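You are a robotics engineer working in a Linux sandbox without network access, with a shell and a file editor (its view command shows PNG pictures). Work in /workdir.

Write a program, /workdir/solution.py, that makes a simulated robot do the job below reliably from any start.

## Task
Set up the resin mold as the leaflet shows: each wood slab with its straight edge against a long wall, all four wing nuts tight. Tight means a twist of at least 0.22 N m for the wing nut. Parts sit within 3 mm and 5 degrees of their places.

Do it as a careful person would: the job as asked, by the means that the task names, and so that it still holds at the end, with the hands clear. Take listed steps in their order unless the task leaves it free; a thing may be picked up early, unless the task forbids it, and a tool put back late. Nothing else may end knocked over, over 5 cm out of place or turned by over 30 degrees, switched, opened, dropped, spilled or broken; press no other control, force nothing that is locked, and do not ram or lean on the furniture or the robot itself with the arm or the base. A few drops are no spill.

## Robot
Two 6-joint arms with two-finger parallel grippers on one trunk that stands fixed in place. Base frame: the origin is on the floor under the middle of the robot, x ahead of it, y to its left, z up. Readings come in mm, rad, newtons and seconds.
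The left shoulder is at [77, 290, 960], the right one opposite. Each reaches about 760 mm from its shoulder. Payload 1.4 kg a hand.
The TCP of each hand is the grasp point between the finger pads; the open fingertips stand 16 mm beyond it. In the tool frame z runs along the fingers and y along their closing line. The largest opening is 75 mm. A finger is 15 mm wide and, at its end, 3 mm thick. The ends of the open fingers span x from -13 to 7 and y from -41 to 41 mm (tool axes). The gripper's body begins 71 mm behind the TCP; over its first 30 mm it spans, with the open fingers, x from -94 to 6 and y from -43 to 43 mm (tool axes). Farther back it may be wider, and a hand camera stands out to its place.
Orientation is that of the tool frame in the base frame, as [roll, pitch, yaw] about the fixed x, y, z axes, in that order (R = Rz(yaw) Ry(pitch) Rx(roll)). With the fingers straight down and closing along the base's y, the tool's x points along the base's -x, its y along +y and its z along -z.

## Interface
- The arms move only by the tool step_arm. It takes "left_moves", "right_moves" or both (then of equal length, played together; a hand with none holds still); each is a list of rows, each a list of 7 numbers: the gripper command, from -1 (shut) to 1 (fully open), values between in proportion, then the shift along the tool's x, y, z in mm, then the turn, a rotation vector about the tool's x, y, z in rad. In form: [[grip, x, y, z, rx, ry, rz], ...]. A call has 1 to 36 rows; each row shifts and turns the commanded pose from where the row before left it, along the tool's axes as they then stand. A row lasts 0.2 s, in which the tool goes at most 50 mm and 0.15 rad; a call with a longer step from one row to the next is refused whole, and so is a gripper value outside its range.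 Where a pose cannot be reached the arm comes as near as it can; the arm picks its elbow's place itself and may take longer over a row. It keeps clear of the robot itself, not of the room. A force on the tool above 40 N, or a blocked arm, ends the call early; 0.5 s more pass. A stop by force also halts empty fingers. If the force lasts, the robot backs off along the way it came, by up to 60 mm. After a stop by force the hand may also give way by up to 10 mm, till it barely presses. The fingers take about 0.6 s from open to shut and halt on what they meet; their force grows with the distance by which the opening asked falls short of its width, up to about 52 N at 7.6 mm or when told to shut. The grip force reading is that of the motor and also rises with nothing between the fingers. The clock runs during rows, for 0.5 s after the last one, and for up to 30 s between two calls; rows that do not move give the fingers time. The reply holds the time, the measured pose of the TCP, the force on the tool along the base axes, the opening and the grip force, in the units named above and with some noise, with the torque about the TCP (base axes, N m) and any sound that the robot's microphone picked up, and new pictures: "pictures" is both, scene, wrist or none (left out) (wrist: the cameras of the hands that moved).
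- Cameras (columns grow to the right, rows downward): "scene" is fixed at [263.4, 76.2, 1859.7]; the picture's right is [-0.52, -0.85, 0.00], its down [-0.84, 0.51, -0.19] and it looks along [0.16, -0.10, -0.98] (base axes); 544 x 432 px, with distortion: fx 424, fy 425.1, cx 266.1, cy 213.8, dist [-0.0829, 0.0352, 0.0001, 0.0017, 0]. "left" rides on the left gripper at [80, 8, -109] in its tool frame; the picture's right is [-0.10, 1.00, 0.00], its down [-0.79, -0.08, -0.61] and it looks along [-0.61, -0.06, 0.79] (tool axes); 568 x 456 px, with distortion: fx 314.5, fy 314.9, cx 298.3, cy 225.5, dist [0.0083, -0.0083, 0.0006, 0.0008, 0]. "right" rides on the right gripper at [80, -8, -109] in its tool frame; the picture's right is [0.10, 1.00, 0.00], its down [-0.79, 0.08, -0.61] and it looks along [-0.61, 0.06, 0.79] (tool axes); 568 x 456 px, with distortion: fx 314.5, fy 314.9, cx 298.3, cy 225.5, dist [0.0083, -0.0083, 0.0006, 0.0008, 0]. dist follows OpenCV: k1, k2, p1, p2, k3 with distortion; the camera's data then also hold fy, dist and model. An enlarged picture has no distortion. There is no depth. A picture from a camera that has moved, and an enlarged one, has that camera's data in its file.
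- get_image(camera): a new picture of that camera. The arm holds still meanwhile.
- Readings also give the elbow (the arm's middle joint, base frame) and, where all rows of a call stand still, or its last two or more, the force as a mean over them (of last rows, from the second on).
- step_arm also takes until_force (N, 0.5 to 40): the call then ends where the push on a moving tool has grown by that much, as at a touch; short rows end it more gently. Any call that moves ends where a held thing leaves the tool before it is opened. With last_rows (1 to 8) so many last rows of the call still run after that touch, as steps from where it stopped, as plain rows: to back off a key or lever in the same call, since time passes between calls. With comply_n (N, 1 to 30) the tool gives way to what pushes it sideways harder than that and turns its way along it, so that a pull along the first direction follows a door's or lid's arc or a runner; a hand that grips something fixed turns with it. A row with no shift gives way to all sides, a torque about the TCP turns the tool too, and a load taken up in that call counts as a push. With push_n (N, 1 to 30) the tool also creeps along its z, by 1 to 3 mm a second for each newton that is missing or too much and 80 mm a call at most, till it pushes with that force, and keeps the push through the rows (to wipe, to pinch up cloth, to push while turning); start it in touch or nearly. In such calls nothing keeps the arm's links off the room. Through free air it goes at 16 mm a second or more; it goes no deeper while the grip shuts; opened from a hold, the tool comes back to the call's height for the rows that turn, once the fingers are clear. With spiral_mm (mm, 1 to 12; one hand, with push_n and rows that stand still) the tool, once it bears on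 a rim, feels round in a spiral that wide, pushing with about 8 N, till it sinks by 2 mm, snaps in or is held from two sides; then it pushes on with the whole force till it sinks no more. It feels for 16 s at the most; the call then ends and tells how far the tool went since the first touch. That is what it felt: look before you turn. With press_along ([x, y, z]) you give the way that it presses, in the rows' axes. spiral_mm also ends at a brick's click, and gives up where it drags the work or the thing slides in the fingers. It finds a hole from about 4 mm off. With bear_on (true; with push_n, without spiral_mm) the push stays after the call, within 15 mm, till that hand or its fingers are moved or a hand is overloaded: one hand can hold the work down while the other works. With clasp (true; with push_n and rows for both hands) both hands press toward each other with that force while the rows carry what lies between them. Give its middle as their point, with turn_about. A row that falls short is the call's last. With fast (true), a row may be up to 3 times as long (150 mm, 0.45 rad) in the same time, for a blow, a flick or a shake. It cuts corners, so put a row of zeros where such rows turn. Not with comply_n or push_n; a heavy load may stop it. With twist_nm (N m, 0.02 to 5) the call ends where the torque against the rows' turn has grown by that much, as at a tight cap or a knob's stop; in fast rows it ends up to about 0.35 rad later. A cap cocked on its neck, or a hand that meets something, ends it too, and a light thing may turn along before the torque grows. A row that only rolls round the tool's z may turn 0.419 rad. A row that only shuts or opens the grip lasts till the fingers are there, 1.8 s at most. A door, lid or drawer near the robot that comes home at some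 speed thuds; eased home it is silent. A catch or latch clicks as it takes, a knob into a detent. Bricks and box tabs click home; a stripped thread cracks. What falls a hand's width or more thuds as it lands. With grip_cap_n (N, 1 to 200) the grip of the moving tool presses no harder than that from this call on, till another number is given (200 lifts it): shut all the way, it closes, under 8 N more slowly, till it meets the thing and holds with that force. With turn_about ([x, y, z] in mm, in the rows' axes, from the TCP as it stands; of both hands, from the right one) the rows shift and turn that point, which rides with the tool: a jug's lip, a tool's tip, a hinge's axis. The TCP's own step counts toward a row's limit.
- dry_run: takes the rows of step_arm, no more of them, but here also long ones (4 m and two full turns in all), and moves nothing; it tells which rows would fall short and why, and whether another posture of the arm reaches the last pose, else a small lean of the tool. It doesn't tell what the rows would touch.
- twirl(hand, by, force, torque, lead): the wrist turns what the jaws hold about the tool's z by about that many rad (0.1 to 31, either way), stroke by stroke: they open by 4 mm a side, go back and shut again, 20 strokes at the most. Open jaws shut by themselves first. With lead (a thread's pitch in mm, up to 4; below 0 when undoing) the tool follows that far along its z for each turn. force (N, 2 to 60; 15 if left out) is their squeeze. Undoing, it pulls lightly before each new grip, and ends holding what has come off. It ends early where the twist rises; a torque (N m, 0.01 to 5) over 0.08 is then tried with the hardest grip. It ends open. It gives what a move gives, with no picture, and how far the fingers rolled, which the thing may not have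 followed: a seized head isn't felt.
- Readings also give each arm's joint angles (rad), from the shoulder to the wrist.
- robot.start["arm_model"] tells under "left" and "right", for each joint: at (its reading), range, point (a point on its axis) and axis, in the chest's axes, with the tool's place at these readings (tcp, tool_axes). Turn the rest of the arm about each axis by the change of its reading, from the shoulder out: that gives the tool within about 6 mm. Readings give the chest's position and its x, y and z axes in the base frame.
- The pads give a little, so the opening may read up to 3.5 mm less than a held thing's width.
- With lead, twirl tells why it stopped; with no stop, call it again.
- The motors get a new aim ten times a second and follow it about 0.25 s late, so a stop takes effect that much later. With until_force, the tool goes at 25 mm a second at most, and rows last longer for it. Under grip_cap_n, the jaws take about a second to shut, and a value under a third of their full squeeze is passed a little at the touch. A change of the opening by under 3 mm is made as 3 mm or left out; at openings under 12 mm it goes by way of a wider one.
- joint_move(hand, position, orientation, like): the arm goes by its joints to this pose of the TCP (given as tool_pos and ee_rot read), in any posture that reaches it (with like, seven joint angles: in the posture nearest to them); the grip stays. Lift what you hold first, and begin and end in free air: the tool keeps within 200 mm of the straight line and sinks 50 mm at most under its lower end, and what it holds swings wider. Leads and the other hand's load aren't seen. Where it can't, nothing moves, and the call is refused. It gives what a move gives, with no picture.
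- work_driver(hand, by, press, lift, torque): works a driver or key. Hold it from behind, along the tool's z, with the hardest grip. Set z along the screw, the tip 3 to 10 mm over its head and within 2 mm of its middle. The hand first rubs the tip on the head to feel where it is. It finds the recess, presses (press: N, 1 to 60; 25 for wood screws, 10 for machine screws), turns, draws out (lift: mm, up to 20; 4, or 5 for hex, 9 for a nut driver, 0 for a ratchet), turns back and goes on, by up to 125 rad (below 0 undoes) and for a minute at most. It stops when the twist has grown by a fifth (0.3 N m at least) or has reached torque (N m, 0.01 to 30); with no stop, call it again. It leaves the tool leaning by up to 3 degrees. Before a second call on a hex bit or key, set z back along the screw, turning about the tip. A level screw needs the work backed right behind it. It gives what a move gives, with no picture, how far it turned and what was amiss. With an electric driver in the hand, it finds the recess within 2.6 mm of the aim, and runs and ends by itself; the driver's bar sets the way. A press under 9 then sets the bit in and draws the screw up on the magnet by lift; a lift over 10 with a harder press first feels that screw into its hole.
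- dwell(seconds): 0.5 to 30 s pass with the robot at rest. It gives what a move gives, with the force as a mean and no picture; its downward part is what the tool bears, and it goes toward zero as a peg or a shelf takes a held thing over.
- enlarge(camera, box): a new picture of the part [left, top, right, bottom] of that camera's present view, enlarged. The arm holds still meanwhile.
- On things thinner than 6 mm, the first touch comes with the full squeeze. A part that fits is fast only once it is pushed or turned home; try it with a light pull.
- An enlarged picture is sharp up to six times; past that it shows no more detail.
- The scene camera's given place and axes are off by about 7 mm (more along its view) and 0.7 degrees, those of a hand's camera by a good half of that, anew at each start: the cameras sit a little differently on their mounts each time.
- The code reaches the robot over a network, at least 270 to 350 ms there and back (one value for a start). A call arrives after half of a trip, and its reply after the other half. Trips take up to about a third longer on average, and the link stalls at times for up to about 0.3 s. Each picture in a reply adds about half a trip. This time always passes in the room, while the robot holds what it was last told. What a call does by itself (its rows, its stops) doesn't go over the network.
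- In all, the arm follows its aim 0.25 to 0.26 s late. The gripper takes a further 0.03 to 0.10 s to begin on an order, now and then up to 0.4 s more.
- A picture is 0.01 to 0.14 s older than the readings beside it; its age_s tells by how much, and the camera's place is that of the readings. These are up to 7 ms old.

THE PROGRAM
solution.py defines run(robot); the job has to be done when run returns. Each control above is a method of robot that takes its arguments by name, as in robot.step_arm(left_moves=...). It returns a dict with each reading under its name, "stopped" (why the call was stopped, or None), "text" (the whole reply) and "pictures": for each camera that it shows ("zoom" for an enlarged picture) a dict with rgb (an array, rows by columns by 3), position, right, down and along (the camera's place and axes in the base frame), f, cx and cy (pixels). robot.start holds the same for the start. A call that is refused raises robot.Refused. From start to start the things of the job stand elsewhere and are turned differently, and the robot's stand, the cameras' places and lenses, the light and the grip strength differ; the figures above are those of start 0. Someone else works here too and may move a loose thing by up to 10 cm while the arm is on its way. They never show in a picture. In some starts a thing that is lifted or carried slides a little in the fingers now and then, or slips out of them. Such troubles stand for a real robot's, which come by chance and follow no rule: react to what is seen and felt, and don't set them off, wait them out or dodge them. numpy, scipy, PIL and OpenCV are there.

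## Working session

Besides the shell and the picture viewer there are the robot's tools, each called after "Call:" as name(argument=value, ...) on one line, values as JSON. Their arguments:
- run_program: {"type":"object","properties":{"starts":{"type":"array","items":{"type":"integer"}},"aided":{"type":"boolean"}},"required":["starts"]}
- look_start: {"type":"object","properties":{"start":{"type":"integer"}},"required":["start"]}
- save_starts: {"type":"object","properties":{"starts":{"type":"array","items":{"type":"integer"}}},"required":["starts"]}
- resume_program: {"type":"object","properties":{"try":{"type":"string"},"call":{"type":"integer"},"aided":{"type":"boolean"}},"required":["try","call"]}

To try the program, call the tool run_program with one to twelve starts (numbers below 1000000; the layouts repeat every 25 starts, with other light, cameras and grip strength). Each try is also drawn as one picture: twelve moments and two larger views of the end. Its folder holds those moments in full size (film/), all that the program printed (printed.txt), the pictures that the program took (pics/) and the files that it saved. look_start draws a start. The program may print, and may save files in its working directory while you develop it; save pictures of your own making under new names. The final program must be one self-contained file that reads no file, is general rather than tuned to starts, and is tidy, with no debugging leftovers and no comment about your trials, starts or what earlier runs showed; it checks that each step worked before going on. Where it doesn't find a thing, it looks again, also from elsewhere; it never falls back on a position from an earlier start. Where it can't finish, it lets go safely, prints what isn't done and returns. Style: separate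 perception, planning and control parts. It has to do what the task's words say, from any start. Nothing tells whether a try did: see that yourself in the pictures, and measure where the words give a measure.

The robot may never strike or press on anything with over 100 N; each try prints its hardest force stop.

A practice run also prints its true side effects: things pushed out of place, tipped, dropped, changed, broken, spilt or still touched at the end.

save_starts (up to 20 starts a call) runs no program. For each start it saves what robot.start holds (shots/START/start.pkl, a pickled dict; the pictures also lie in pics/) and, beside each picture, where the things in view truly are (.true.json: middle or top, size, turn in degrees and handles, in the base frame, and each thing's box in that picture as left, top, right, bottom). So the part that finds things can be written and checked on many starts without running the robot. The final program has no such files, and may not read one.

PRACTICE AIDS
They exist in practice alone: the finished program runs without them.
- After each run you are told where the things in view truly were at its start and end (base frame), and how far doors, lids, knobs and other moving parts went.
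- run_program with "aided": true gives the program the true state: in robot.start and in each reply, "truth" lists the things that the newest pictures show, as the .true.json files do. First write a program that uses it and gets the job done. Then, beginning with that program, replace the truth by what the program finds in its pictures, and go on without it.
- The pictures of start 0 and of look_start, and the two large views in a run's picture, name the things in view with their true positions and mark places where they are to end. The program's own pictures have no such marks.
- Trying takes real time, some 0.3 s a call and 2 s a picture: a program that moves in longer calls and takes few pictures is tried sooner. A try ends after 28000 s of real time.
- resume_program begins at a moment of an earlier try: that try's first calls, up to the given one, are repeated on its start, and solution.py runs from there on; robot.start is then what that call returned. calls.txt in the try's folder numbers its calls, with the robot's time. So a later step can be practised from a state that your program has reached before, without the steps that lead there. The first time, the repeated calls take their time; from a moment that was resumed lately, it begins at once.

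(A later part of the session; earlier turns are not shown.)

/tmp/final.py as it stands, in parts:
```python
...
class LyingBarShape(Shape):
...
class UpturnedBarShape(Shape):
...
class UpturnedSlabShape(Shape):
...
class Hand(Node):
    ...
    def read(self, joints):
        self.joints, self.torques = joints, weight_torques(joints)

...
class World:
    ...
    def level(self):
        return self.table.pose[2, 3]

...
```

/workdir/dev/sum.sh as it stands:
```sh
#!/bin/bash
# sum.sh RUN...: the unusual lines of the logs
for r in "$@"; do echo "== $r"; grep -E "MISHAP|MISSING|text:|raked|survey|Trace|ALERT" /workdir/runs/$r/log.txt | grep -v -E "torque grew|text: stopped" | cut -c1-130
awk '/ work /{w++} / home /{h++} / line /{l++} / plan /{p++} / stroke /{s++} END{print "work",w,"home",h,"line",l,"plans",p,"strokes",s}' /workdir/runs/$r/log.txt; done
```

```bash
cd /workdir; bash dev/sum.sh $(ls runs | grep ^047) | grep -v "survey lost \[\]" | cut -c1-110; grep -h -E "twist|stroke" runs/047_start147/log.txt | tail -12 | cut -c1-100; for r in runs/047_*; do awk '/ stroke /{t=$NF} /STEP 1[2-5]/{printf "%s ",t} END{print ""}' $r/log.txt; done
```

```text
== 047_start136
 49 MISHAP the left arm was stopped: stopped in row 7 (left hand): the held thing left the tool; the commanded
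 50   ALERT dropped short wall [415.9 234.3 828.8]
work 17 home 8 line 23 plans 21 strokes 52
== 047_start137
  9 survey lost ['long wall']
331   MISSING ['wing nut']
406 MISHAP the wing nut is not where it was
work 16 home 8 line 24 plans 19 strokes 52
== 047_start138
work 13 home 8 line 22 plans 19 strokes 52
== 047_start139
  6 survey lost ['short wall']
166 MISHAP the clamp bar is not where it was
work 19 home 8 line 30 plans 21 strokes 52
== 047_start140
work 12 home 8 line 21 plans 20 strokes 52
== 047_start141
  8 survey lost ['wing nut']
203   raked [-110.   -69.1    0. ] 1.0
356 MISHAP the wing nut is not where it was
380 MISHAP the wing nut is not where it was
469 MISHAP the wing nut is not where it was
work 15 home 8 line 21 plans 24 strokes 53
== 047_start142
121 MISHAP the walnut slab is not where it was
work 18 home 8 line 25 plans 21 strokes 52
== 047_start143
112 MISHAP the right arm was stopped: stopped in row 5 (right hand): the held thing left the tool; the command
113   ALERT dropped short wall [ 402.9 -192.6  768.5]
128 MISHAP the right arm was stopped: stopped in row 7 (right hand): the held thing left the tool; the command
129   ALERT dropped short wall [420.9 -65.9 799.7]
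231    text: heard: thud
231 MISHAP the right arm was stopped: stopped in row 10 (right hand): the held thing left the tool; the comman
232   ALERT dropped maple slab [535.6 -86.2 849.6]
work 16 home 8 line 25 plans 24 strokes 52
== 047_start144
work 16 home 8 line 22 plans 19 strokes 52
== 047_start145
work 15 home 8 line 21 plans 20 strokes 52
== 047_start146
  9 survey lost ['walnut slab']
115 MISHAP the short wall did not go in
work 22 home 14 line 27 plans 18 strokes 52
== 047_start147
 20   MISSING ['long wall']
 56   MISSING ['long wall']
work 14 home 8 line 19 plans 19 strokes 52
418   stroke 7.4 -180.2 16.8 [ 0.6 -0.3  1.7] 5.0
420   stroke 6.8 -179.8 16.8 [-0.2 -0.2  0.6] 8.0
423   stroke 6.1 -179.7 16.8 [-0.4  0.1 -0.5] 9.0
425   stroke 5.4 -184.7 16.8 [ 0.1  1.8 -0.9] -1.0
427   stroke 4.8 -179.9 16.8 [0.4 0.6 0.5] 5.0
429   stroke 4.2 -180.1 16.8 [-0.1  2.  -0.2] 3.0
432   stroke 3.5 -180.1 16.8 [ 0.   0.7 -0. ] 4.0
434   stroke 2.8 -180.0 16.8 [ 0.   1.1 -0.2] 10.0
436   stroke 2.2 -180.7 16.8 [-0.   1.8  0.1] 3.0
439     twist -3.3 48.0
440     twist -4.8 74.0
440   stroke 2.0 -55.0 15.9 [1.1 1.5 0.9] 74.0
78.0 79.0 65.0 65.0 
79.0 76.0 72.0 71.0 
84.0 69.0 69.0 68.0 
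78.0 77.0 64.0 75.0 
69.0 73.0 70.0 69.0 
61.0 66.0 66.0 69.0 
66.0 73.0 65.0 75.0 
82.0 65.0 73.0 69.0 
64.0 63.0 65.0 74.0 
75.0 78.0 78.0 79.0 
60.0 74.0 69.0 64.0 
70.0 70.0 70.0 74.0 
```

View /workdir/runs/047_start143/film.png

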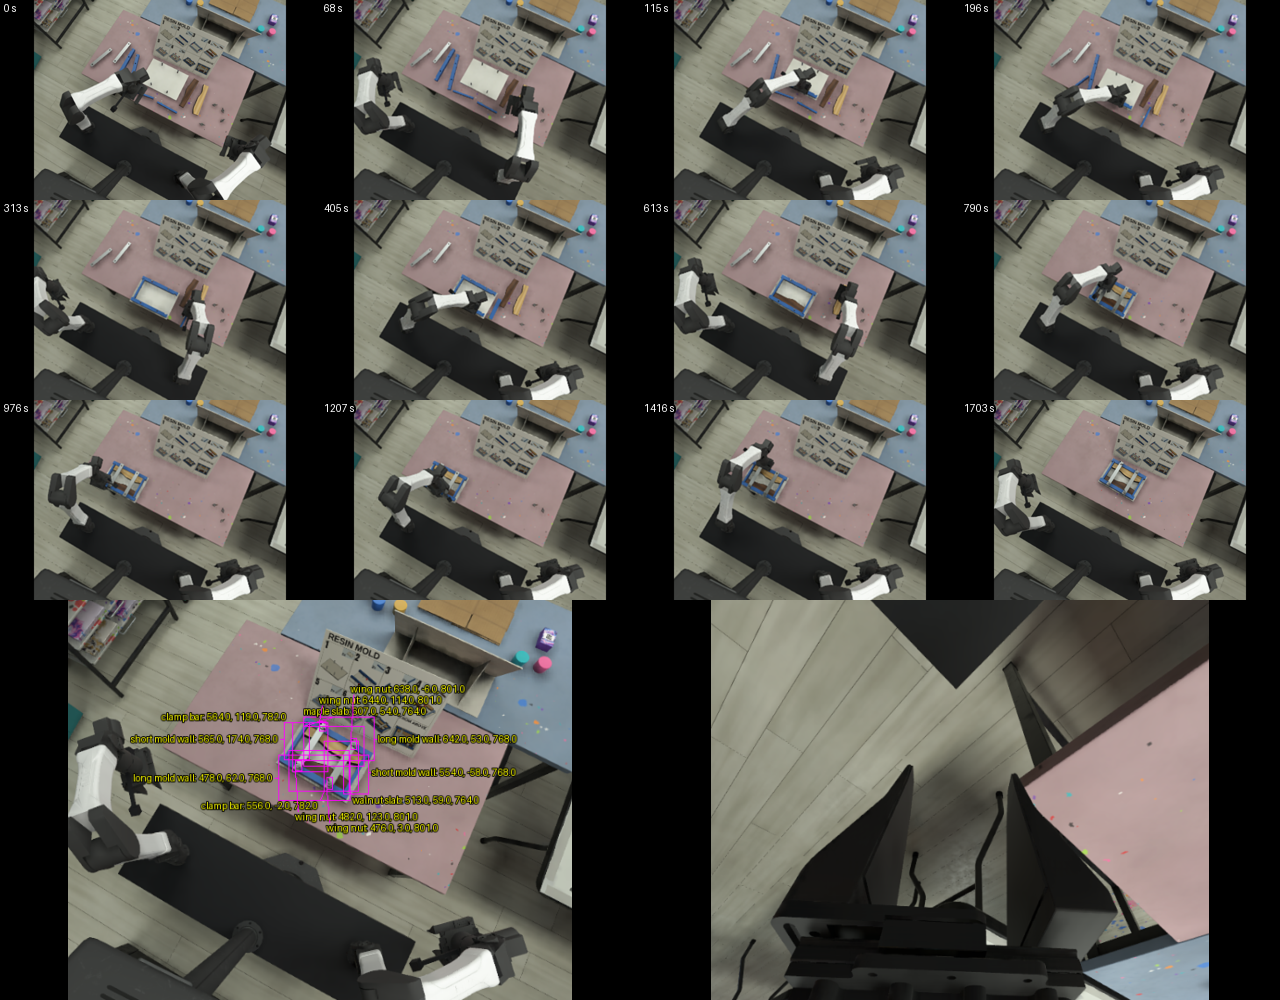

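```bash
cd /workdir; python dev/final.py; cp solution.py dev/final_048.py; grep -n -E "open\(|pickle|import |print\(|truth|traceback|log\(" solution.py; grep -n "^# [A-Z]" solution.py | grep -v "\.$"; sed -n '/^class Shape:/,/def make_extras/p;/^class LyingBarShape/,/^# Where the leaflet/p' solution.py
```

```text
unused run
unused local edges _eye
unused top set()
undefined set()
2699 lines
6:import functools
7:import itertools
9:import cv2
10:import numpy as np
11:from scipy import ndimage
12:from scipy.spatial import ConvexHull
13:from scipy.spatial.transform import Rotation
742:    red, green, blue = np.moveaxis(np.log(rgb + 12.0), -1, 0)
2690:                print(f"Not done, as {self.trouble}:", ", ".join(name for name, _ in steps[self.done:]))
2694:            print(f"Not done, as {self.trouble}: drawing the hands back")
16:# Geometry
182:# Models of the parts
467:# Models of the hand and the arm
562:# Perception: what is believed about the poses, and how surely
703:# Perception: pictures, and fitting the models to their edges
866:# Perception: colours, and searching for things by them
1096:# Perception: the map of the table and the parts
1410:# Planning
1790:# Control: the arms
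2033:# Control: looking, taking, carrying and fitting
2487:# The job
class Shape:
    """A part as the cameras see it: a top face with holes, over a solid body.

    Its x runs along its length and its z up from its underside; fingertips grip it down to the tip height.
    A part on its side or back has a shape of its own: kind is then its usual shape, righted the one that a
    quarter turn toward that gives, and upright the pose of the righted shape in this one's axes.
    """
    slack = 0.6  # pixels by which an edge may show off its place
    lookalike = 0.11  # by how much it must fit better than the usual shape does, to be believed

    def __init__(self, name, colour, outline, height, tip_height, holes=(), footprint=None, period=2 * np.pi,
                 righted=None, upright=np.eye(4)):
        self.name, self.colour, self.height, self.tip_height, self.period = name, colour, height, tip_height, period
        self.kind, self.righted, self.upright = righted.kind if righted else self, righted, upright
        self.outline, self.holes = np.asarray(outline, float), holes
        self.footprint = self.outline if footprint is None else footprint
        self.length, self.width = np.ptp(self.footprint, axis=0)
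        self.extras = self.make_extras()
        self.solids = [Solid(prism(self.footprint, 0, height))] + self.extras
        self.top = max(solid.corners[:, 2].max() for solid in self.solids)
        self.rim, self.outward = self.make_rim()
        self.face = self.make_face()
        self.sole = at_height(along_line([*self.footprint, self.footprint[0]], 6.0)[0], 0)
        self.underside = np.vstack([self.sole, self.sole * 0.4])

    def make_extras(self):
class LyingBarShape(Shape):
    def make_extras(self):
        feet = [prism(circle(x, 0, FOOT_RADIUS), 0, FOOT_HEIGHT) for x in FEET]
        return [Solid(apply(self.upright, foot)) for foot in feet]

    def edges(self, eye):
        below, sets = apply(inv(self.upright), eye), []
        for x in FEET:
            points, directions, outward, kinds = ring_edges(x, FOOT_RADIUS - 0.4, DARK_EDGE)
            outermost = (((below - points) * outward).sum(axis=1) > 0) != (below[2] < 0)
            sets.append([column[outermost] for column in (points, directions, outward - UP, kinds)])
            sets.append(post_sides(x, 0, FOOT_RADIUS, np.arange(0.5, FOOT_HEIGHT, 1), below, DARK_EDGE))
        return joined(super().edges(eye), unhidden(placed(joined(*sets), self.upright), eye, self.solids[:1]))


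class UpturnedBarShape(Shape):
    lookalike = -0.12

    def make_extras(self):
        return [Solid(prism(circle(x, 0, FOOT_RADIUS), self.height, self.height + FOOT_HEIGHT)) for x in FEET]

    def edges(self, eye):
        sets = [super().edges(eye)]
        for x in FEET:
            points, directions, outward, kinds = ring_edges(x, FOOT_RADIUS - 0.2, DARK_EDGE)
            far = ((eye - points) * outward).sum(axis=1) < 0
            sets.append((points + np.outer(self.height + FOOT_HEIGHT * far, UP), directions, outward, kinds))
        return joined(*sets)


class EdgewiseSlabShape(Shape):
    """A slab that stands on its straight edge, its top toward y."""

    def __init__(self, slab):
        upright = pose(rot_x(-np.pi / 2) @ rot_z(np.pi), (0, -slab.height / 2, slab.width / 2))
        super().__init__(slab.name, "bark", rectangle(slab.length, slab.height), slab.width, 12.0,
                         righted=slab, upright=upright)

    def make_rim(self):
        points, outward = super().make_rim()
        xs, _, heights = apply(self.upright, at_height(self.kind.footprint[2:], 0)).T
        points[:, 2] = np.interp(points[:, 0], xs, heights) - BARK * (points[:, 1] / self.width + 0.5)
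        return points, outward

    def edges(self, eye):
        directions = np.roll(self.rim, -1, axis=0) - self.rim
        near = ((eye - self.rim) * self.outward).sum(axis=1, keepdims=True) > 0
        points = np.where(near, self.rim * [1, 1, 0], self.rim)
        directions = np.where(near, np.cross(UP, self.outward), directions / norm(directions, axis=1, keepdims=True))
        return points, directions, self.outward, np.full(len(points), ANY_EDGE)


class UpturnedSlabShape(Shape):
    lookalike = 0.02

    def __init__(self, edgewise):
        slab = edgewise.kind
        super().__init__(outline=slab.footprint[::-1] * [-1, 1], tip_height=slab.tip_height,
                         **rolled(edgewise, slab.height, slab.width / 2))


def rolled(shape, width, middle=WALL_HEIGHT / 2):
    """The arguments for a long shape of this width that is rolled onto its side, with y = 0 at this height of it."""
    return dict(name=shape.name, colour=shape.kind.colour, height=width, righted=shape,
                upright=pose(rot_x(-np.pi / 2), (0, -middle, width / 2)))


def long_wall_outline():
    near, far, inner = NOTCH_X - NOTCH_WIDTH / 2, NOTCH_X + NOTCH_WIDTH / 2, 10.8 - NOTCH_DEPTH
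    half = [(131.8, 10.8), (far, 10.8), (far, inner), (near, inner), (near, 10.8)]
    return [(-131.8, -10.8), (131.8, -10.8)] + half + [(-x, y) for x, y in half[::-1]]


def slab_shape(name, widths):
    """A slab from its widths at even steps; the straight edge is on its -y side."""
    xs, edge = np.linspace(108.2, -108.2, len(widths)), -(max(widths) + BARK) / 2
    wavy = np.c_[xs, edge + np.array(widths[::-1])]
    straight = [(-108.2, edge), (108.2, edge)]
    return Shape(name + " slab", name, np.vstack([straight, wavy]), 18.0, 3.5,
                 footprint=np.vstack([straight, wavy + [0, BARK]]))


BASE = BaseShape("mold base", "white", rectangle(279.3, 199.3), PLATE_TOP - 0.3, None, period=np.pi)
LONG_WALL = Shape("long wall", "blue", long_wall_outline(), WALL_HEIGHT, 6.0,
                  holes=[(-STUD_X, 0, 4.4), (STUD_X, 0, 4.4)])
SHORT_WALL = BevelledShape("short wall", "blue", rectangle(147, 10), WALL_HEIGHT, 7.0, footprint=rectangle(149, 12),
                           period=np.pi)
WALNUT = slab_shape("walnut", [32.1, 30.9, 30.7, 31.8, 32.7, 33.4, 33.6, 34.1, 34.7, 36.6, 39.8, 43.0,
                               45.4, 46.2, 45.3, 43.3, 41.2, 39.8, 39.0, 38.3, 37.0, 35.4])
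MAPLE = slab_shape("maple", [33.0, 36.4, 40.3, 43.0, 44.3, 44.4, 43.5, 42.7, 42.3, 42.2, 41.9, 40.8,
                             38.3, 34.8, 31.6, 29.8, 29.3, 30.4, 32.4, 34.2, 35.3, 35.8])
BAR = Shape("clamp bar", "metal", rectangle(189.7, 23.6), 17.5, 6.0,
            holes=[(-STUD_Y, 0, 4.65), (STUD_Y, 0, 4.65)], period=np.pi)
NUT = NutShape("wing nut", "metal", circle(0, 0, 8.4, 32), 10.2, 2.5, holes=[(0, 0, 4.35)],
               footprint=circle(0, 0, NutShape.HUB_RADIUS, 16), period=np.pi)
BAR_ON_SIDE = LyingBarShape(outline=rectangle(189.7, 9.6), tip_height=8.0, **rolled(BAR, 23.8))
LYING = {LONG_WALL: [Shape(outline=rectangle(263.6, 25.6), tip_height=6.0, period=np.pi, **rolled(LONG_WALL, 21.8))],
         SHORT_WALL: [BevelledShape(outline=rectangle(147, 24), footprint=rectangle(149, 26), tip_height=2.5,
                                    period=np.pi, **rolled(SHORT_WALL, 12.0))],
         BAR: [BAR_ON_SIDE, UpturnedBarShape(outline=BAR.outline, holes=BAR.holes, tip_height=2.0, period=np.pi,
                                             **rolled(BAR_ON_SIDE, 9.6, BAR_ON_SIDE.height / 2))],
         NUT: [LyingNutShape(rad(roll), rad(dip)) for roll, dip in ((22, 0), (-22, 0), (0, 38))],
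         **{shape.kind: [shape, UpturnedSlabShape(shape)] for shape in map(EdgewiseSlabShape, (WALNUT, MAPLE))}}
LEAFLET_WIDTH, LEAFLET_HEIGHT, LEAFLET_DEPTH, LEAFLET_SLOPE = 420.0, 265.0, 200.0, 0.53
KIT = {BASE: 1, LONG_WALL: 2, SHORT_WALL: 2, MAPLE: 1, WALNUT: 1, BAR: 2, NUT: 4}

# Where the leaflet puts each part, in the base's axes: x to the robot's right, y away from it.
```

```bash
cd /workdir && cmp solution.py dev/final_048.py && wc -l solution.py && grep -n "class LyingBarShape" -A6 src/b_models.py && grep -n "class Upturned" -A6 src/b_models.py
```

```text
2698 solution.py
169:class LyingBarShape(Shape):
170-    def make_extras(self):
171-        feet = [prism(circle(x, 0, FOOT_RADIUS), 0, FOOT_HEIGHT) for x in FEET]
172-        return [Solid(apply(self.upright, foot)) for foot in feet]
173-
174-    def edges(self, eye):
175-        below, sets = apply(inv(self.upright), eye), []
184:class UpturnedBarShape(Shape):
185-    lookalike = -0.12
186-
187-    def make_extras(self):
188-        return [Solid(prism(circle(x, 0, FOOT_RADIUS), self.height, self.height + FOOT_HEIGHT)) for x in FEET]
189-
190-    def edges(self, eye):
--
221:class UpturnedSlabShape(Shape):
222-    lookalike = 0.02
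223-
224-    def __init__(self, edgewise):
225-        slab = edgewise.kind
226-        super().__init__(outline=slab.footprint[::-1] * [-1, 1], tip_height=slab.tip_height,
227-                         **rolled(edgewise, slab.height, slab.width / 2))
```

```bash
cd /workdir && sed -n 160,245p src/b_models.py
```

```text
        return [Solid(apply(self.upright, solid.corners)) for solid in self.kind.solids]

    def edges(self, eye):
        eye = apply(inv(self.upright), eye)
        edges = joined(self.kind.edges(eye), *(ring_edges(0, radius, ANY_EDGE) for radius in (4.35, 8.7)))
        points, directions, outward, kinds = unhidden(edges, eye, self.kind.solids)
        return placed((points, directions, outward, np.full_like(kinds, ANY_EDGE)), self.upright)


class LyingBarShape(Shape):
    def make_extras(self):
        feet = [prism(circle(x, 0, FOOT_RADIUS), 0, FOOT_HEIGHT) for x in FEET]
        return [Solid(apply(self.upright, foot)) for foot in feet]

    def edges(self, eye):
        below, sets = apply(inv(self.upright), eye), []
        for x in FEET:
            points, directions, outward, kinds = ring_edges(x, FOOT_RADIUS - 0.4, DARK_EDGE)
            outermost = (((below - points) * outward).sum(axis=1) > 0) != (below[2] < 0)
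            sets.append([column[outermost] for column in (points, directions, outward - UP, kinds)])
            sets.append(post_sides(x, 0, FOOT_RADIUS, np.arange(0.5, FOOT_HEIGHT, 1), below, DARK_EDGE))
        return joined(super().edges(eye), unhidden(placed(joined(*sets), self.upright), eye, self.solids[:1]))


class UpturnedBarShape(Shape):
    lookalike = -0.12

    def make_extras(self):
        return [Solid(prism(circle(x, 0, FOOT_RADIUS), self.height, self.height + FOOT_HEIGHT)) for x in FEET]

    def edges(self, eye):
        sets = [super().edges(eye)]
        for x in FEET:
            points, directions, outward, kinds = ring_edges(x, FOOT_RADIUS - 0.2, DARK_EDGE)
            far = ((eye - points) * outward).sum(axis=1) < 0
            sets.append((points + np.outer(self.height + FOOT_HEIGHT * far, UP), directions, outward, kinds))
        return joined(*sets)


class EdgewiseSlabShape(Shape):
    """A slab that stands on its straight edge, its top toward y."""

    def __init__(self, slab):
        upright = pose(rot_x(-np.pi / 2) @ rot_z(np.pi), (0, -slab.height / 2, slab.width / 2))
        super().__init__(slab.name, "bark", rectangle(slab.length, slab.height), slab.width, 12.0,
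                         righted=slab, upright=upright)

    def make_rim(self):
        points, outward = super().make_rim()
        xs, _, heights = apply(self.upright, at_height(self.kind.footprint[2:], 0)).T
        points[:, 2] = np.interp(points[:, 0], xs, heights) - BARK * (points[:, 1] / self.width + 0.5)
        return points, outward

    def edges(self, eye):
        directions = np.roll(self.rim, -1, axis=0) - self.rim
        near = ((eye - self.rim) * self.outward).sum(axis=1, keepdims=True) > 0
        points = np.where(near, self.rim * [1, 1, 0], self.rim)
        directions = np.where(near, np.cross(UP, self.outward), directions / norm(directions, axis=1, keepdims=True))
        return points, directions, self.outward, np.full(len(points), ANY_EDGE)


class UpturnedSlabShape(Shape):
    lookalike = 0.02

    def __init__(self, edgewise):
        slab = edgewise.kind
        super().__init__(outline=slab.footprint[::-1] * [-1, 1], tip_height=slab.tip_height,
                         **rolled(edgewise, slab.height, slab.width / 2))


def rolled(shape, width, middle=WALL_HEIGHT / 2):
    """The arguments for a long shape of this width that is rolled onto its side, with y = 0 at this height of it."""
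    return dict(name=shape.name, colour=shape.kind.colour, height=width, righted=shape,
                upright=pose(rot_x(-np.pi / 2), (0, -middle, width / 2)))


def long_wall_outline():
    near, far, inner = NOTCH_X - NOTCH_WIDTH / 2, NOTCH_X + NOTCH_WIDTH / 2, 10.8 - NOTCH_DEPTH
    half = [(131.8, 10.8), (far, 10.8), (far, inner), (near, inner), (near, 10.8)]
    return [(-131.8, -10.8), (131.8, -10.8)] + half + [(-x, y) for x, y in half[::-1]]


def slab_shape(name, widths):
    """A slab from its widths at even steps; the straight edge is on its -y side."""
    xs, edge = np.linspace(108.2, -108.2, len(widths)), -(max(widths) + BARK) / 2
    wavy = np.c_[xs, edge + np.array(widths[::-1])]
```

```bash
cd /workdir && python - <<'EOF'
p='src/b_models.py'
s=open(p).read()
s=s.replace('class LyingBarShape(Shape):\n','class LyingBarShape(Shape):\n    """A bar that lies on its side, its feet level."""\n\n')
s=s.replace('class UpturnedBarShape(Shape):\n','class UpturnedBarShape(Shape):\n    """A bar that lies with its feet up."""\n\n')
s=s.replace('class UpturnedSlabShape(Shape):\n','class UpturnedSlabShape(Shape):\n    """A slab that lies with its top down."""\n\n')
open(p,'w').write(s)
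EOF
python dev/final.py && diff solution.py dev/final_048.py; cp solution.py dev/final_048.py; python -c "import ast;ast.parse(open('solution.py').read());print('ok')"; grep -n "open(\|truth\|pickle\|np.load\|np.save" solution.py | head
```

```text
unused run
unused local edges _eye
unused top set()
undefined set()
2705 lines
350,351d349
<     """A bar that lies on its side, its feet level."""
< 
367,368d364
<     """A bar that lies with its feet up."""
< 
406,407d401
<     """A slab that lies with its top down."""
< 
ok
```

Call:
run_program(starts=[148,149,150,151,152,153,154,155,156,157,158,159], aided=false)

```text
start 148: the program ran to its end; ended at 1499 s after 541 calls; force stops 0; side effects: none; picture: runs/048_start148/film.png
truly, at the start (base frame, mm): long mold wall middle [515.0, 197.0, 753.0], turned -179.0 degrees; short mold wall middle [413.0, 70.0, 753.0], turned 157.0 degrees; walnut slab middle [565.0, -207.0, 749.0], turned 6.0 degrees; clamp bar middle [465.0, 298.0, 749.0], turned 91.0 degrees; long mold wall middle [555.0, 255.0, 753.0], turned 1.0 degrees; short mold wall middle [380.0, -139.0, 753.0], turned -14.0 degrees; maple slab middle [646.0, -288.0, 749.0], turned -1.0 degrees; clamp bar middle [542.0, 448.0, 749.0], turned -176.0 degrees; wing nut middle [557.0, -414.0, 750.0], turned -62.0 degrees; wing nut middle [459.0, -459.0, 750.0], turned 119.0 degrees; wing nut middle [615.0, -439.0, 750.0], turned -92.0 degrees; wing nut middle [695.0, -421.0, 750.0], turned -161.0 degrees; mold base middle [570.0, 0.0, 772.0], turned -90.0 degrees
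truly, at the end (base frame, mm): long mold wall middle [639.0, -5.0, 768.0], turned 93.0 degrees; short mold wall middle [551.0, 107.0, 768.0], turned 93.0 degrees; walnut slab middle [511.0, -13.0, 764.0], turned -87.0 degrees; clamp bar middle [555.0, 52.0, 782.0], turned 93.0 degrees; long mold wall middle [476.0, -12.0, 768.0], turned -87.0 degrees; short mold wall middle [562.0, -125.0, 768.0], turned -87.0 degrees; maple slab middle [604.0, -6.0, 764.0], turned 93.0 degrees; clamp bar middle [560.0, -69.0, 782.0], turned 93.0 degrees; wing nut middle [479.0, -72.0, 801.0], turned 49.0 degrees; wing nut middle [473.0, 47.0, 801.0], turned -106.0 degrees; wing nut middle [635.0, 55.0, 801.0], turned -114.0 degrees; wing nut middle [641.0, -65.0, 801.0], turned -122.0 degrees

start 149: the program ran to its end; ended at 1436 s after 477 calls; force stops 0; side effects: none; picture: runs/048_start149/film.png
truly, at the start (base frame, mm): long mold wall middle [555.0, 195.0, 753.0], turned -1.0 degrees; short mold wall middle [436.0, 74.0, 753.0], turned -173.0 degrees; walnut slab middle [542.0, -201.0, 749.0], turned 2.0 degrees; clamp bar middle [378.0, 274.0, 749.0], turned 171.0 degrees; long mold wall middle [553.0, 273.0, 753.0], turned -12.0 degrees; short mold wall middle [391.0, -100.0, 753.0], turned -16.0 degrees; maple slab middle [605.0, -287.0, 749.0], turned 7.0 degrees; clamp bar middle [572.0, 417.0, 749.0], turned -151.0 degrees; wing nut middle [457.0, -288.0, 750.0], turned 144.0 degrees; wing nut middle [444.0, -398.0, 750.0], turned 110.0 degrees; wing nut middle [576.0, -435.0, 750.0], turned -47.0 degrees; wing nut middle [752.0, -279.0, 750.0], turned -164.0 degrees; mold base middle [570.0, 0.0, 772.0], turned -90.0 degrees
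truly, at the end (base frame, mm): long mold wall middle [481.0, 7.0, 768.0], turned -94.0 degrees; short mold wall middle [570.0, 117.0, 768.0], turned -94.0 degrees; walnut slab middle [516.0, 3.0, 764.0], turned -94.0 degrees; clamp bar middle [566.0, 63.0, 782.0], turned 86.0 degrees; long mold wall middle [644.0, -3.0, 768.0], turned 86.0 degrees; short mold wall middle [555.0, -114.0, 768.0], turned -94.0 degrees; maple slab middle [610.0, -1.0, 764.0], turned 86.0 degrees; clamp bar middle [560.0, -58.0, 782.0], turned -93.0 degrees; wing nut middle [486.0, 67.0, 801.0], turned -118.0 degrees; wing nut middle [478.0, -52.0, 801.0], turned -142.0 degrees; wing nut middle [648.0, 57.0, 801.0], turned 55.0 degrees; wing nut middle [640.0, -63.0, 801.0], turned -140.0 degrees

start 150: the program ran to its end; ended at 1417 s after 502 calls; force stops 0; side effects: none; picture: runs/048_start150/film.png
truly, at the start (base frame, mm): long mold wall middle [564.0, 175.0, 753.0], turned 1.0 degrees; short mold wall middle [365.0, 108.0, 753.0], turned 4.0 degrees; walnut slab middle [578.0, -194.0, 749.0], turned -5.0 degrees; clamp bar middle [507.0, 347.0, 749.0], turned 84.0 degrees; long mold wall middle [618.0, 266.0, 753.0], turned 1.0 degrees; short mold wall middle [414.0, -144.0, 753.0], turned -11.0 degrees; maple slab middle [502.0, -312.0, 749.0], turned -2.0 degrees; clamp bar middle [569.0, 426.0, 749.0], turned -103.0 degrees; wing nut middle [392.0, -433.0, 750.0], turned -129.0 degrees; wing nut middle [446.0, -442.0, 750.0], turned 84.0 degrees; wing nut middle [490.0, -385.0, 750.0], turned 96.0 degrees; wing nut middle [709.0, -273.0, 750.0], turned 104.0 degrees; mold base middle [570.0, 0.0, 772.0], turned -90.0 degrees
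truly, at the end (base frame, mm): long mold wall middle [480.0, 9.0, 768.0], turned -94.0 degrees; short mold wall middle [569.0, 119.0, 768.0], turned 86.0 degrees; walnut slab middle [516.0, 5.0, 764.0], turned -94.0 degrees; clamp bar middle [565.0, 64.0, 782.0], turned 86.0 degrees; long mold wall middle [642.0, -2.0, 768.0], turned 86.0 degrees; short mold wall middle [553.0, -112.0, 768.0], turned -94.0 degrees; maple slab middle [606.0, 1.0, 764.0], turned 87.0 degrees; clamp bar middle [557.0, -56.0, 782.0], turned -94.0 degrees; wing nut middle [476.0, -51.0, 801.0], turned -145.0 degrees; wing nut middle [645.0, 58.0, 801.0], turned 56.0 degrees; wing nut middle [484.0, 69.0, 801.0], turned 55.0 degrees; wing nut middle [637.0, -62.0, 801.0], turned 39.0 degrees

start 151: the program ran to its end; ended at 1551 s after 518 calls; force stops 0; side effects: none; picture: runs/048_start151/film.png
truly, at the start (base frame, mm): long mold wall middle [526.0, 352.0, 753.0], turned 3.0 degrees; short mold wall middle [378.0, 231.0, 753.0], turned 177.0 degrees; walnut slab middle [473.0, -51.0, 749.0], turned 5.0 degrees; clamp bar middle [483.0, 580.0, 749.0], turned -95.0 degrees; long mold wall middle [622.0, 438.0, 753.0], turned -1.0 degrees; short mold wall middle [428.0, 98.0, 753.0], turned 0.0 degrees; maple slab middle [528.0, -130.0, 749.0], turned -3.0 degrees; clamp bar middle [546.0, 493.0, 749.0], turned -91.0 degrees; wing nut middle [568.0, -281.0, 750.0], turned -45.0 degrees; wing nut middle [430.0, -245.0, 750.0], turned -151.0 degrees; wing nut middle [516.0, -204.0, 750.0], turned 81.0 degrees; wing nut middle [759.0, -196.0, 750.0], turned 46.0 degrees; mold base middle [570.0, 150.0, 772.0], turned -90.0 degrees
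truly, at the end (base frame, mm): long mold wall middle [478.0, 152.0, 768.0], turned -92.0 degrees; short mold wall middle [564.0, 265.0, 768.0], turned 88.0 degrees; walnut slab middle [513.0, 149.0, 764.0], turned -92.0 degrees; clamp bar middle [562.0, 210.0, 782.0], turned -92.0 degrees; long mold wall middle [641.0, 146.0, 768.0], turned 88.0 degrees; short mold wall middle [554.0, 33.0, 768.0], turned 88.0 degrees; maple slab middle [607.0, 146.0, 764.0], turned 88.0 degrees; clamp bar middle [557.0, 88.0, 782.0], turned -92.0 degrees; wing nut middle [643.0, 205.0, 801.0], turned 61.0 degrees; wing nut middle [481.0, 212.0, 801.0], turned -117.0 degrees; wing nut middle [476.0, 92.0, 801.0], turned 38.0 degrees; wing nut middle [638.0, 86.0, 801.0], turned -146.0 degrees

start 152: the program ran to its end; ended at 1590 s after 545 calls; force stops 0; side effects: none; picture: runs/048_start152/film.png
truly, at the start (base frame, mm): long mold wall middle [520.0, 285.0, 753.0], turned -4.0 degrees; short mold wall middle [395.0, 167.0, 753.0], turned -141.0 degrees; walnut slab middle [559.0, -103.0, 749.0], turned 2.0 degrees; clamp bar middle [591.0, 407.0, 749.0], turned 99.0 degrees; long mold wall middle [540.0, 344.0, 753.0], turned -4.0 degrees; short mold wall middle [412.0, 1.0, 753.0], turned 3.0 degrees; maple slab middle [489.0, -178.0, 749.0], turned 3.0 degrees; clamp bar middle [671.0, 533.0, 749.0], turned 51.0 degrees; wing nut middle [443.0, -273.0, 750.0], turned 85.0 degrees; wing nut middle [549.0, -246.0, 750.0], turned 160.0 degrees; wing nut middle [511.0, -355.0, 750.0], turned -36.0 degrees; wing nut middle [570.0, -330.0, 750.0], turned 92.0 degrees
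truly, at the end (base frame, mm): long mold wall middle [481.0, 107.0, 768.0], turned -93.0 degrees; short mold wall middle [568.0, 218.0, 768.0], turned -93.0 degrees; walnut slab middle [516.0, 103.0, 764.0], turned -93.0 degrees; clamp bar middle [567.0, 164.0, 782.0], turned 87.0 degrees; long mold wall middle [644.0, 98.0, 768.0], turned 87.0 degrees; short mold wall middle [555.0, -14.0, 768.0], turned -93.0 degrees; maple slab middle [610.0, 99.0, 764.0], turned 87.0 degrees; clamp bar middle [559.0, 42.0, 782.0], turned 87.0 degrees; wing nut middle [485.0, 167.0, 801.0], turned 61.0 degrees; wing nut middle [640.0, 38.0, 801.0], turned -127.0 degrees; wing nut middle [479.0, 47.0, 801.0], turned 40.0 degrees; wing nut middle [647.0, 158.0, 801.0], turned 69.0 degrees

start 153: the program ran to its end; ended at 1350 s after 473 calls; force stops 0; side effects: none; picture: runs/048_start153/film.png
truly, at the start (base frame, mm): long mold wall middle [510.0, 288.0, 753.0], turned -3.0 degrees; short mold wall middle [390.0, 180.0, 753.0], turned 156.0 degrees; walnut slab middle [572.0, -106.0, 749.0], turned 1.0 degrees; clamp bar middle [495.0, 410.0, 749.0], turned -78.0 degrees; long mold wall middle [592.0, 339.0, 753.0], turned -178.0 degrees; short mold wall middle [393.0, -34.0, 753.0], turned 24.0 degrees; maple slab middle [478.0, -180.0, 749.0], turned 3.0 degrees; clamp bar middle [623.0, 556.0, 749.0], turned -70.0 degrees; wing nut middle [378.0, -272.0, 750.0], turned -79.0 degrees; wing nut middle [485.0, -331.0, 750.0], turned 52.0 degrees; wing nut middle [615.0, -331.0, 750.0], turned 86.0 degrees; wing nut middle [699.0, -241.0, 750.0], turned -97.0 degrees; mold base middle [570.0, 100.0, 772.0], turned -90.0 degrees
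truly, at the end (base frame, mm): long mold wall middle [478.0, 108.0, 768.0], turned -92.0 degrees; short mold wall middle [563.0, 222.0, 768.0], turned 89.0 degrees; walnut slab middle [513.0, 105.0, 764.0], turned -92.0 degrees; clamp bar middle [562.0, 166.0, 782.0], turned -92.0 degrees; long mold wall middle [641.0, 103.0, 768.0], turned 88.0 degrees; short mold wall middle [556.0, -10.0, 768.0], turned 88.0 degrees; maple slab middle [607.0, 104.0, 764.0], turned 88.0 degrees; clamp bar middle [557.0, 46.0, 782.0], turned -92.0 degrees; wing nut middle [481.0, 169.0, 801.0], turned -116.0 degrees; wing nut middle [477.0, 49.0, 801.0], turned 40.0 degrees; wing nut middle [642.0, 164.0, 801.0], turned 61.0 degrees; wing nut middle [639.0, 44.0, 801.0], turned -138.0 degrees

start 154: the program ran to its end; ended at 1399 s after 484 calls; force stops 0; side effects: none; picture: runs/048_start154/film.png
truly, at the start (base frame, mm): long mold wall middle [518.0, 209.0, 753.0], turned 0.0 degrees; short mold wall middle [398.0, 74.0, 753.0], turned 4.0 degrees; walnut slab middle [546.0, -195.0, 749.0], turned 0.0 degrees; clamp bar middle [484.0, 349.0, 749.0], turned 79.0 degrees; long mold wall middle [529.0, 269.0, 753.0], turned 1.0 degrees; short mold wall middle [387.0, -128.0, 753.0], turned 0.0 degrees; maple slab middle [635.0, -285.0, 749.0], turned -4.0 degrees; clamp bar middle [521.0, 470.0, 749.0], turned -78.0 degrees; wing nut middle [446.0, -365.0, 750.0], turned 39.0 degrees; wing nut middle [535.0, -408.0, 750.0], turned -127.0 degrees; wing nut middle [564.0, -478.0, 750.0], turned 42.0 degrees; wing nut middle [721.0, -404.0, 750.0], turned 26.0 degrees; mold base middle [570.0, 0.0, 772.0], turned -90.0 degrees
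truly, at the end (base frame, mm): long mold wall middle [482.0, 7.0, 768.0], turned -94.0 degrees; short mold wall middle [571.0, 117.0, 768.0], turned 86.0 degrees; walnut slab middle [517.0, 4.0, 764.0], turned -94.0 degrees; clamp bar middle [568.0, 63.0, 782.0], turned 86.0 degrees; long mold wall middle [645.0, -4.0, 768.0], turned 86.0 degrees; short mold wall middle [554.0, -114.0, 768.0], turned -94.0 degrees; maple slab middle [610.0, -2.0, 764.0], turned 86.0 degrees; clamp bar middle [559.0, -58.0, 782.0], turned -94.0 degrees; wing nut middle [487.0, 68.0, 801.0], turned 56.0 degrees; wing nut middle [478.0, -52.0, 801.0], turned -145.0 degrees; wing nut middle [648.0, 56.0, 801.0], turned -124.0 degrees; wing nut middle [640.0, -63.0, 801.0], turned 38.0 degrees

start 155: the program ran to its end; ended at 1388 s after 456 calls; force stops 0; side effects: none; picture: runs/048_start155/film.png
truly, at the start (base frame, mm): long mold wall middle [526.0, 363.0, 753.0], turned 0.0 degrees; short mold wall middle [417.0, 248.0, 753.0], turned 12.0 degrees; walnut slab middle [510.0, -49.0, 749.0], turned 172.0 degrees; clamp bar middle [541.0, 466.0, 749.0], turned -92.0 degrees; long mold wall middle [513.0, 414.0, 753.0], turned 2.0 degrees; short mold wall middle [432.0, 81.0, 753.0], turned -4.0 degrees; maple slab middle [562.0, -184.0, 749.0], turned -2.0 degrees; clamp bar middle [518.0, 597.0, 749.0], turned 37.0 degrees; wing nut middle [393.0, -197.0, 750.0], turned 13.0 degrees; wing nut middle [546.0, -283.0, 750.0], turned -96.0 degrees; wing nut middle [463.0, -272.0, 750.0], turned 141.0 degrees; wing nut middle [600.0, -274.0, 750.0], turned -52.0 degrees; mold base middle [570.0, 150.0, 772.0], turned -90.0 degrees
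truly, at the end (base frame, mm): long mold wall middle [637.0, 146.0, 768.0], turned 85.0 degrees; short mold wall middle [566.0, 268.0, 768.0], turned -95.0 degrees; walnut slab middle [510.0, 155.0, 764.0], turned -95.0 degrees; clamp bar middle [560.0, 214.0, 782.0], turned -95.0 degrees; long mold wall middle [475.0, 159.0, 768.0], turned -95.0 degrees; short mold wall middle [546.0, 37.0, 768.0], turned -95.0 degrees; maple slab middle [603.0, 148.0, 764.0], turned 85.0 degrees; clamp bar middle [551.0, 93.0, 782.0], turned -95.0 degrees; wing nut middle [480.0, 220.0, 801.0], turned 62.0 degrees; wing nut middle [642.0, 207.0, 801.0], turned -114.0 degrees; wing nut middle [470.0, 100.0, 801.0], turned -143.0 degrees; wing nut middle [632.0, 87.0, 801.0], turned 50.0 degrees

start 156: the program ran to its end; ended at 1479 s after 512 calls; force stops 0; side effects: none; picture: runs/048_start156/film.png
truly, at the start (base frame, mm): long mold wall middle [527.0, 261.0, 753.0], turned -1.0 degrees; short mold wall middle [391.0, 107.0, 753.0], turned -174.0 degrees; walnut slab middle [522.0, -150.0, 749.0], turned -10.0 degrees; clamp bar middle [592.0, 370.0, 749.0], turned -89.0 degrees; long mold wall middle [550.0, 302.0, 753.0], turned -1.0 degrees; short mold wall middle [374.0, -79.0, 753.0], turned -1.0 degrees; maple slab middle [530.0, -251.0, 749.0], turned 0.0 degrees; clamp bar middle [558.0, 471.0, 749.0], turned -73.0 degrees; wing nut middle [466.0, -378.0, 750.0], turned -70.0 degrees; wing nut middle [407.0, -344.0, 750.0], turned 148.0 degrees; wing nut middle [590.0, -316.0, 750.0], turned 22.0 degrees; wing nut middle [636.0, -413.0, 750.0], turned -176.0 degrees; mold base middle [570.0, 50.0, 772.0], turned -90.0 degrees
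truly, at the end (base frame, mm): long mold wall middle [478.0, 58.0, 768.0], turned -94.0 degrees; short mold wall middle [567.0, 169.0, 768.0], turned -94.0 degrees; walnut slab middle [513.0, 54.0, 764.0], turned -94.0 degrees; clamp bar middle [556.0, -7.0, 782.0], turned -94.0 degrees; long mold wall middle [641.0, 48.0, 768.0], turned 86.0 degrees; short mold wall middle [551.0, -63.0, 768.0], turned -94.0 degrees; maple slab middle [607.0, 50.0, 764.0], turned 86.0 degrees; clamp bar middle [564.0, 115.0, 782.0], turned -94.0 degrees; wing nut middle [475.0, -1.0, 801.0], turned 36.0 degrees; wing nut middle [483.0, 119.0, 801.0], turned -119.0 degrees; wing nut middle [644.0, 109.0, 801.0], turned 56.0 degrees; wing nut middle [637.0, -11.0, 801.0], turned -143.0 degrees

start 157: the program ran to its end; ended at 1404 s after 493 calls; force stops 0; side effects: none; picture: runs/048_start157/film.png
truly, at the start (base frame, mm): long mold wall middle [548.0, 172.0, 753.0], turned 1.0 degrees; short mold wall middle [371.0, 112.0, 753.0], turned -8.0 degrees; walnut slab middle [543.0, -222.0, 749.0], turned -1.0 degrees; clamp bar middle [607.0, 349.0, 749.0], turned -84.0 degrees; long mold wall middle [498.0, 253.0, 753.0], turned 3.0 degrees; short mold wall middle [399.0, -100.0, 753.0], turned -19.0 degrees; maple slab middle [510.0, -310.0, 749.0], turned -2.0 degrees; clamp bar middle [538.0, 470.0, 749.0], turned 54.0 degrees; wing nut middle [563.0, -404.0, 750.0], turned -156.0 degrees; wing nut middle [444.0, -462.0, 750.0], turned -23.0 degrees; wing nut middle [505.0, -452.0, 750.0], turned -159.0 degrees; wing nut middle [659.0, -398.0, 750.0], turned 138.0 degrees; mold base middle [570.0, 0.0, 772.0], turned -90.0 degrees
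truly, at the end (base frame, mm): long mold wall middle [649.0, -2.0, 768.0], turned 87.0 degrees; short mold wall middle [572.0, 117.0, 768.0], turned -92.0 degrees; walnut slab middle [521.0, 2.0, 764.0], turned -93.0 degrees; clamp bar middle [564.0, -58.0, 782.0], turned -93.0 degrees; long mold wall middle [486.0, 5.0, 768.0], turned -93.0 degrees; short mold wall middle [561.0, -114.0, 768.0], turned -92.0 degrees; maple slab middle [614.0, 1.0, 764.0], turned 87.0 degrees; clamp bar middle [570.0, 63.0, 782.0], turned 87.0 degrees; wing nut middle [484.0, -54.0, 801.0], turned -142.0 degrees; wing nut middle [489.0, 66.0, 801.0], turned 62.0 degrees; wing nut middle [651.0, 59.0, 801.0], turned -122.0 degrees; wing nut middle [645.0, -61.0, 801.0], turned -138.0 degrees

start 158: the program ran to its end; ended at 1679 s after 567 calls; force stops 0; side effects: none; picture: runs/048_start158/film.png
truly, at the start (base frame, mm): long mold wall middle [492.0, 198.0, 753.0], turned -1.0 degrees; short mold wall middle [434.0, -3.0, 753.0], turned 179.0 degrees; walnut slab middle [542.0, -198.0, 749.0], turned 1.0 degrees; clamp bar middle [549.0, 317.0, 749.0], turned -91.0 degrees; long mold wall middle [564.0, 262.0, 753.0], turned -5.0 degrees; short mold wall middle [394.0, -124.0, 753.0], turned -2.0 degrees; maple slab middle [574.0, -293.0, 749.0], turned 8.0 degrees; clamp bar middle [544.0, 446.0, 749.0], turned 18.0 degrees; wing nut middle [530.0, -460.0, 750.0], turned 112.0 degrees; wing nut middle [633.0, -380.0, 750.0], turned 16.0 degrees; wing nut middle [600.0, -444.0, 750.0], turned 93.0 degrees; wing nut middle [766.0, -436.0, 750.0], turned -67.0 degrees
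truly, at the end (base frame, mm): long mold wall middle [645.0, -4.0, 768.0], turned 91.0 degrees; short mold wall middle [564.0, -122.0, 768.0], turned 91.0 degrees; walnut slab middle [517.0, -8.0, 764.0], turned -89.0 degrees; clamp bar middle [562.0, 55.0, 782.0], turned -89.0 degrees; long mold wall middle [482.0, -6.0, 768.0], turned -89.0 degrees; short mold wall middle [561.0, 110.0, 768.0], turned -89.0 degrees; maple slab middle [610.0, -5.0, 764.0], turned 91.0 degrees; clamp bar middle [565.0, -66.0, 782.0], turned -89.0 degrees; wing nut middle [481.0, 53.0, 801.0], turned 93.0 degrees; wing nut middle [483.0, -67.0, 801.0], turned 49.0 degrees; wing nut middle [643.0, 56.0, 801.0], turned 64.0 degrees; wing nut middle [645.0, -64.0, 801.0], turned 51.0 degrees

start 159: the program ran to its end; ended at 3149 s after 846 calls; force stops 0; side effects: none; picture: runs/048_start159/film.png
truly, at the start (base frame, mm): long mold wall middle [565.0, 259.0, 753.0], turned 2.0 degrees; short mold wall middle [387.0, 249.0, 753.0], turned 7.0 degrees; walnut slab middle [490.0, -152.0, 749.0], turned 5.0 degrees; clamp bar middle [461.0, 549.0, 749.0], turned -99.0 degrees; long mold wall middle [609.0, 315.0, 753.0], turned 3.0 degrees; short mold wall middle [373.0, 73.0, 753.0], turned -11.0 degrees; maple slab middle [612.0, -244.0, 749.0], turned 1.0 degrees; clamp bar middle [617.0, 412.0, 749.0], turned -121.0 degrees; wing nut middle [397.0, -333.0, 750.0], turned 25.0 degrees; wing nut middle [563.0, -307.0, 750.0], turned 160.0 degrees; wing nut middle [509.0, -408.0, 750.0], turned 56.0 degrees; wing nut middle [617.0, -415.0, 750.0], turned 107.0 degrees; mold base middle [570.0, 50.0, 772.0], turned -90.0 degrees
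truly, at the end (base frame, mm): long mold wall middle [484.0, 54.0, 768.0], turned -93.0 degrees; short mold wall middle [559.0, -65.0, 768.0], turned -93.0 degrees; walnut slab middle [519.0, 51.0, 764.0], turned -93.0 degrees; clamp bar middle [569.0, 112.0, 782.0], turned -93.0 degrees; long mold wall middle [647.0, 47.0, 768.0], turned 87.0 degrees; short mold wall middle [572.0, 167.0, 768.0], turned -93.0 degrees; maple slab middle [613.0, 48.0, 764.0], turned 87.0 degrees; clamp bar middle [564.0, -10.0, 782.0], turned -93.0 degrees; wing nut middle [488.0, 115.0, 801.0], turned 60.0 degrees; wing nut middle [649.0, 107.0, 801.0], turned -100.0 degrees; wing nut middle [644.0, -12.0, 801.0], turned -161.0 degrees; wing nut middle [482.0, -5.0, 801.0], turned -142.0 degrees
```

```bash
cd /workdir && for s in 148 149 150 151 152 153 154 155 156 157 158 159; do echo "== $s"; cat runs/048_start$s/printed.txt | head -20; done; ls runs/048_start159; head -30 runs/048_start159/calls.txt | cut -c1-250
```

```text
== 148
== 149
== 150
== 151
== 152
== 153
== 154
== 155
== 156
== 157
== 158
== 159
calls.txt
film
film.png
pics
printed.txt
solution.py
1 3.5 s step_arm
2 6.1 s step_arm
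3 6.5 s get_image
4 7.2 s get_image
5 7.7 s enlarge
6 8.2 s enlarge
7 8.8 s enlarge
8 38.8 s step_arm
9 42.3 s step_arm
10 46.4 s step_arm
11 52.1 s step_arm
12 55.9 s step_arm
13 61.1 s step_arm
14 65.8 s step_arm
15 70.2 s step_arm
16 75.1 s step_arm
17 80.3 s step_arm
18 84.5 s step_arm
19 90.1 s step_arm
20 96.1 s step_arm
21 97.8 s step_arm
22 99.3 s step_arm
23 101.6 s step_arm
24 102.9 s step_arm
25 104.8 s step_arm
26 109.9 s step_arm
27 111.9 s step_arm
28 115.9 s step_arm
29 119.1 s step_arm
30 120.2 s step_arm
```

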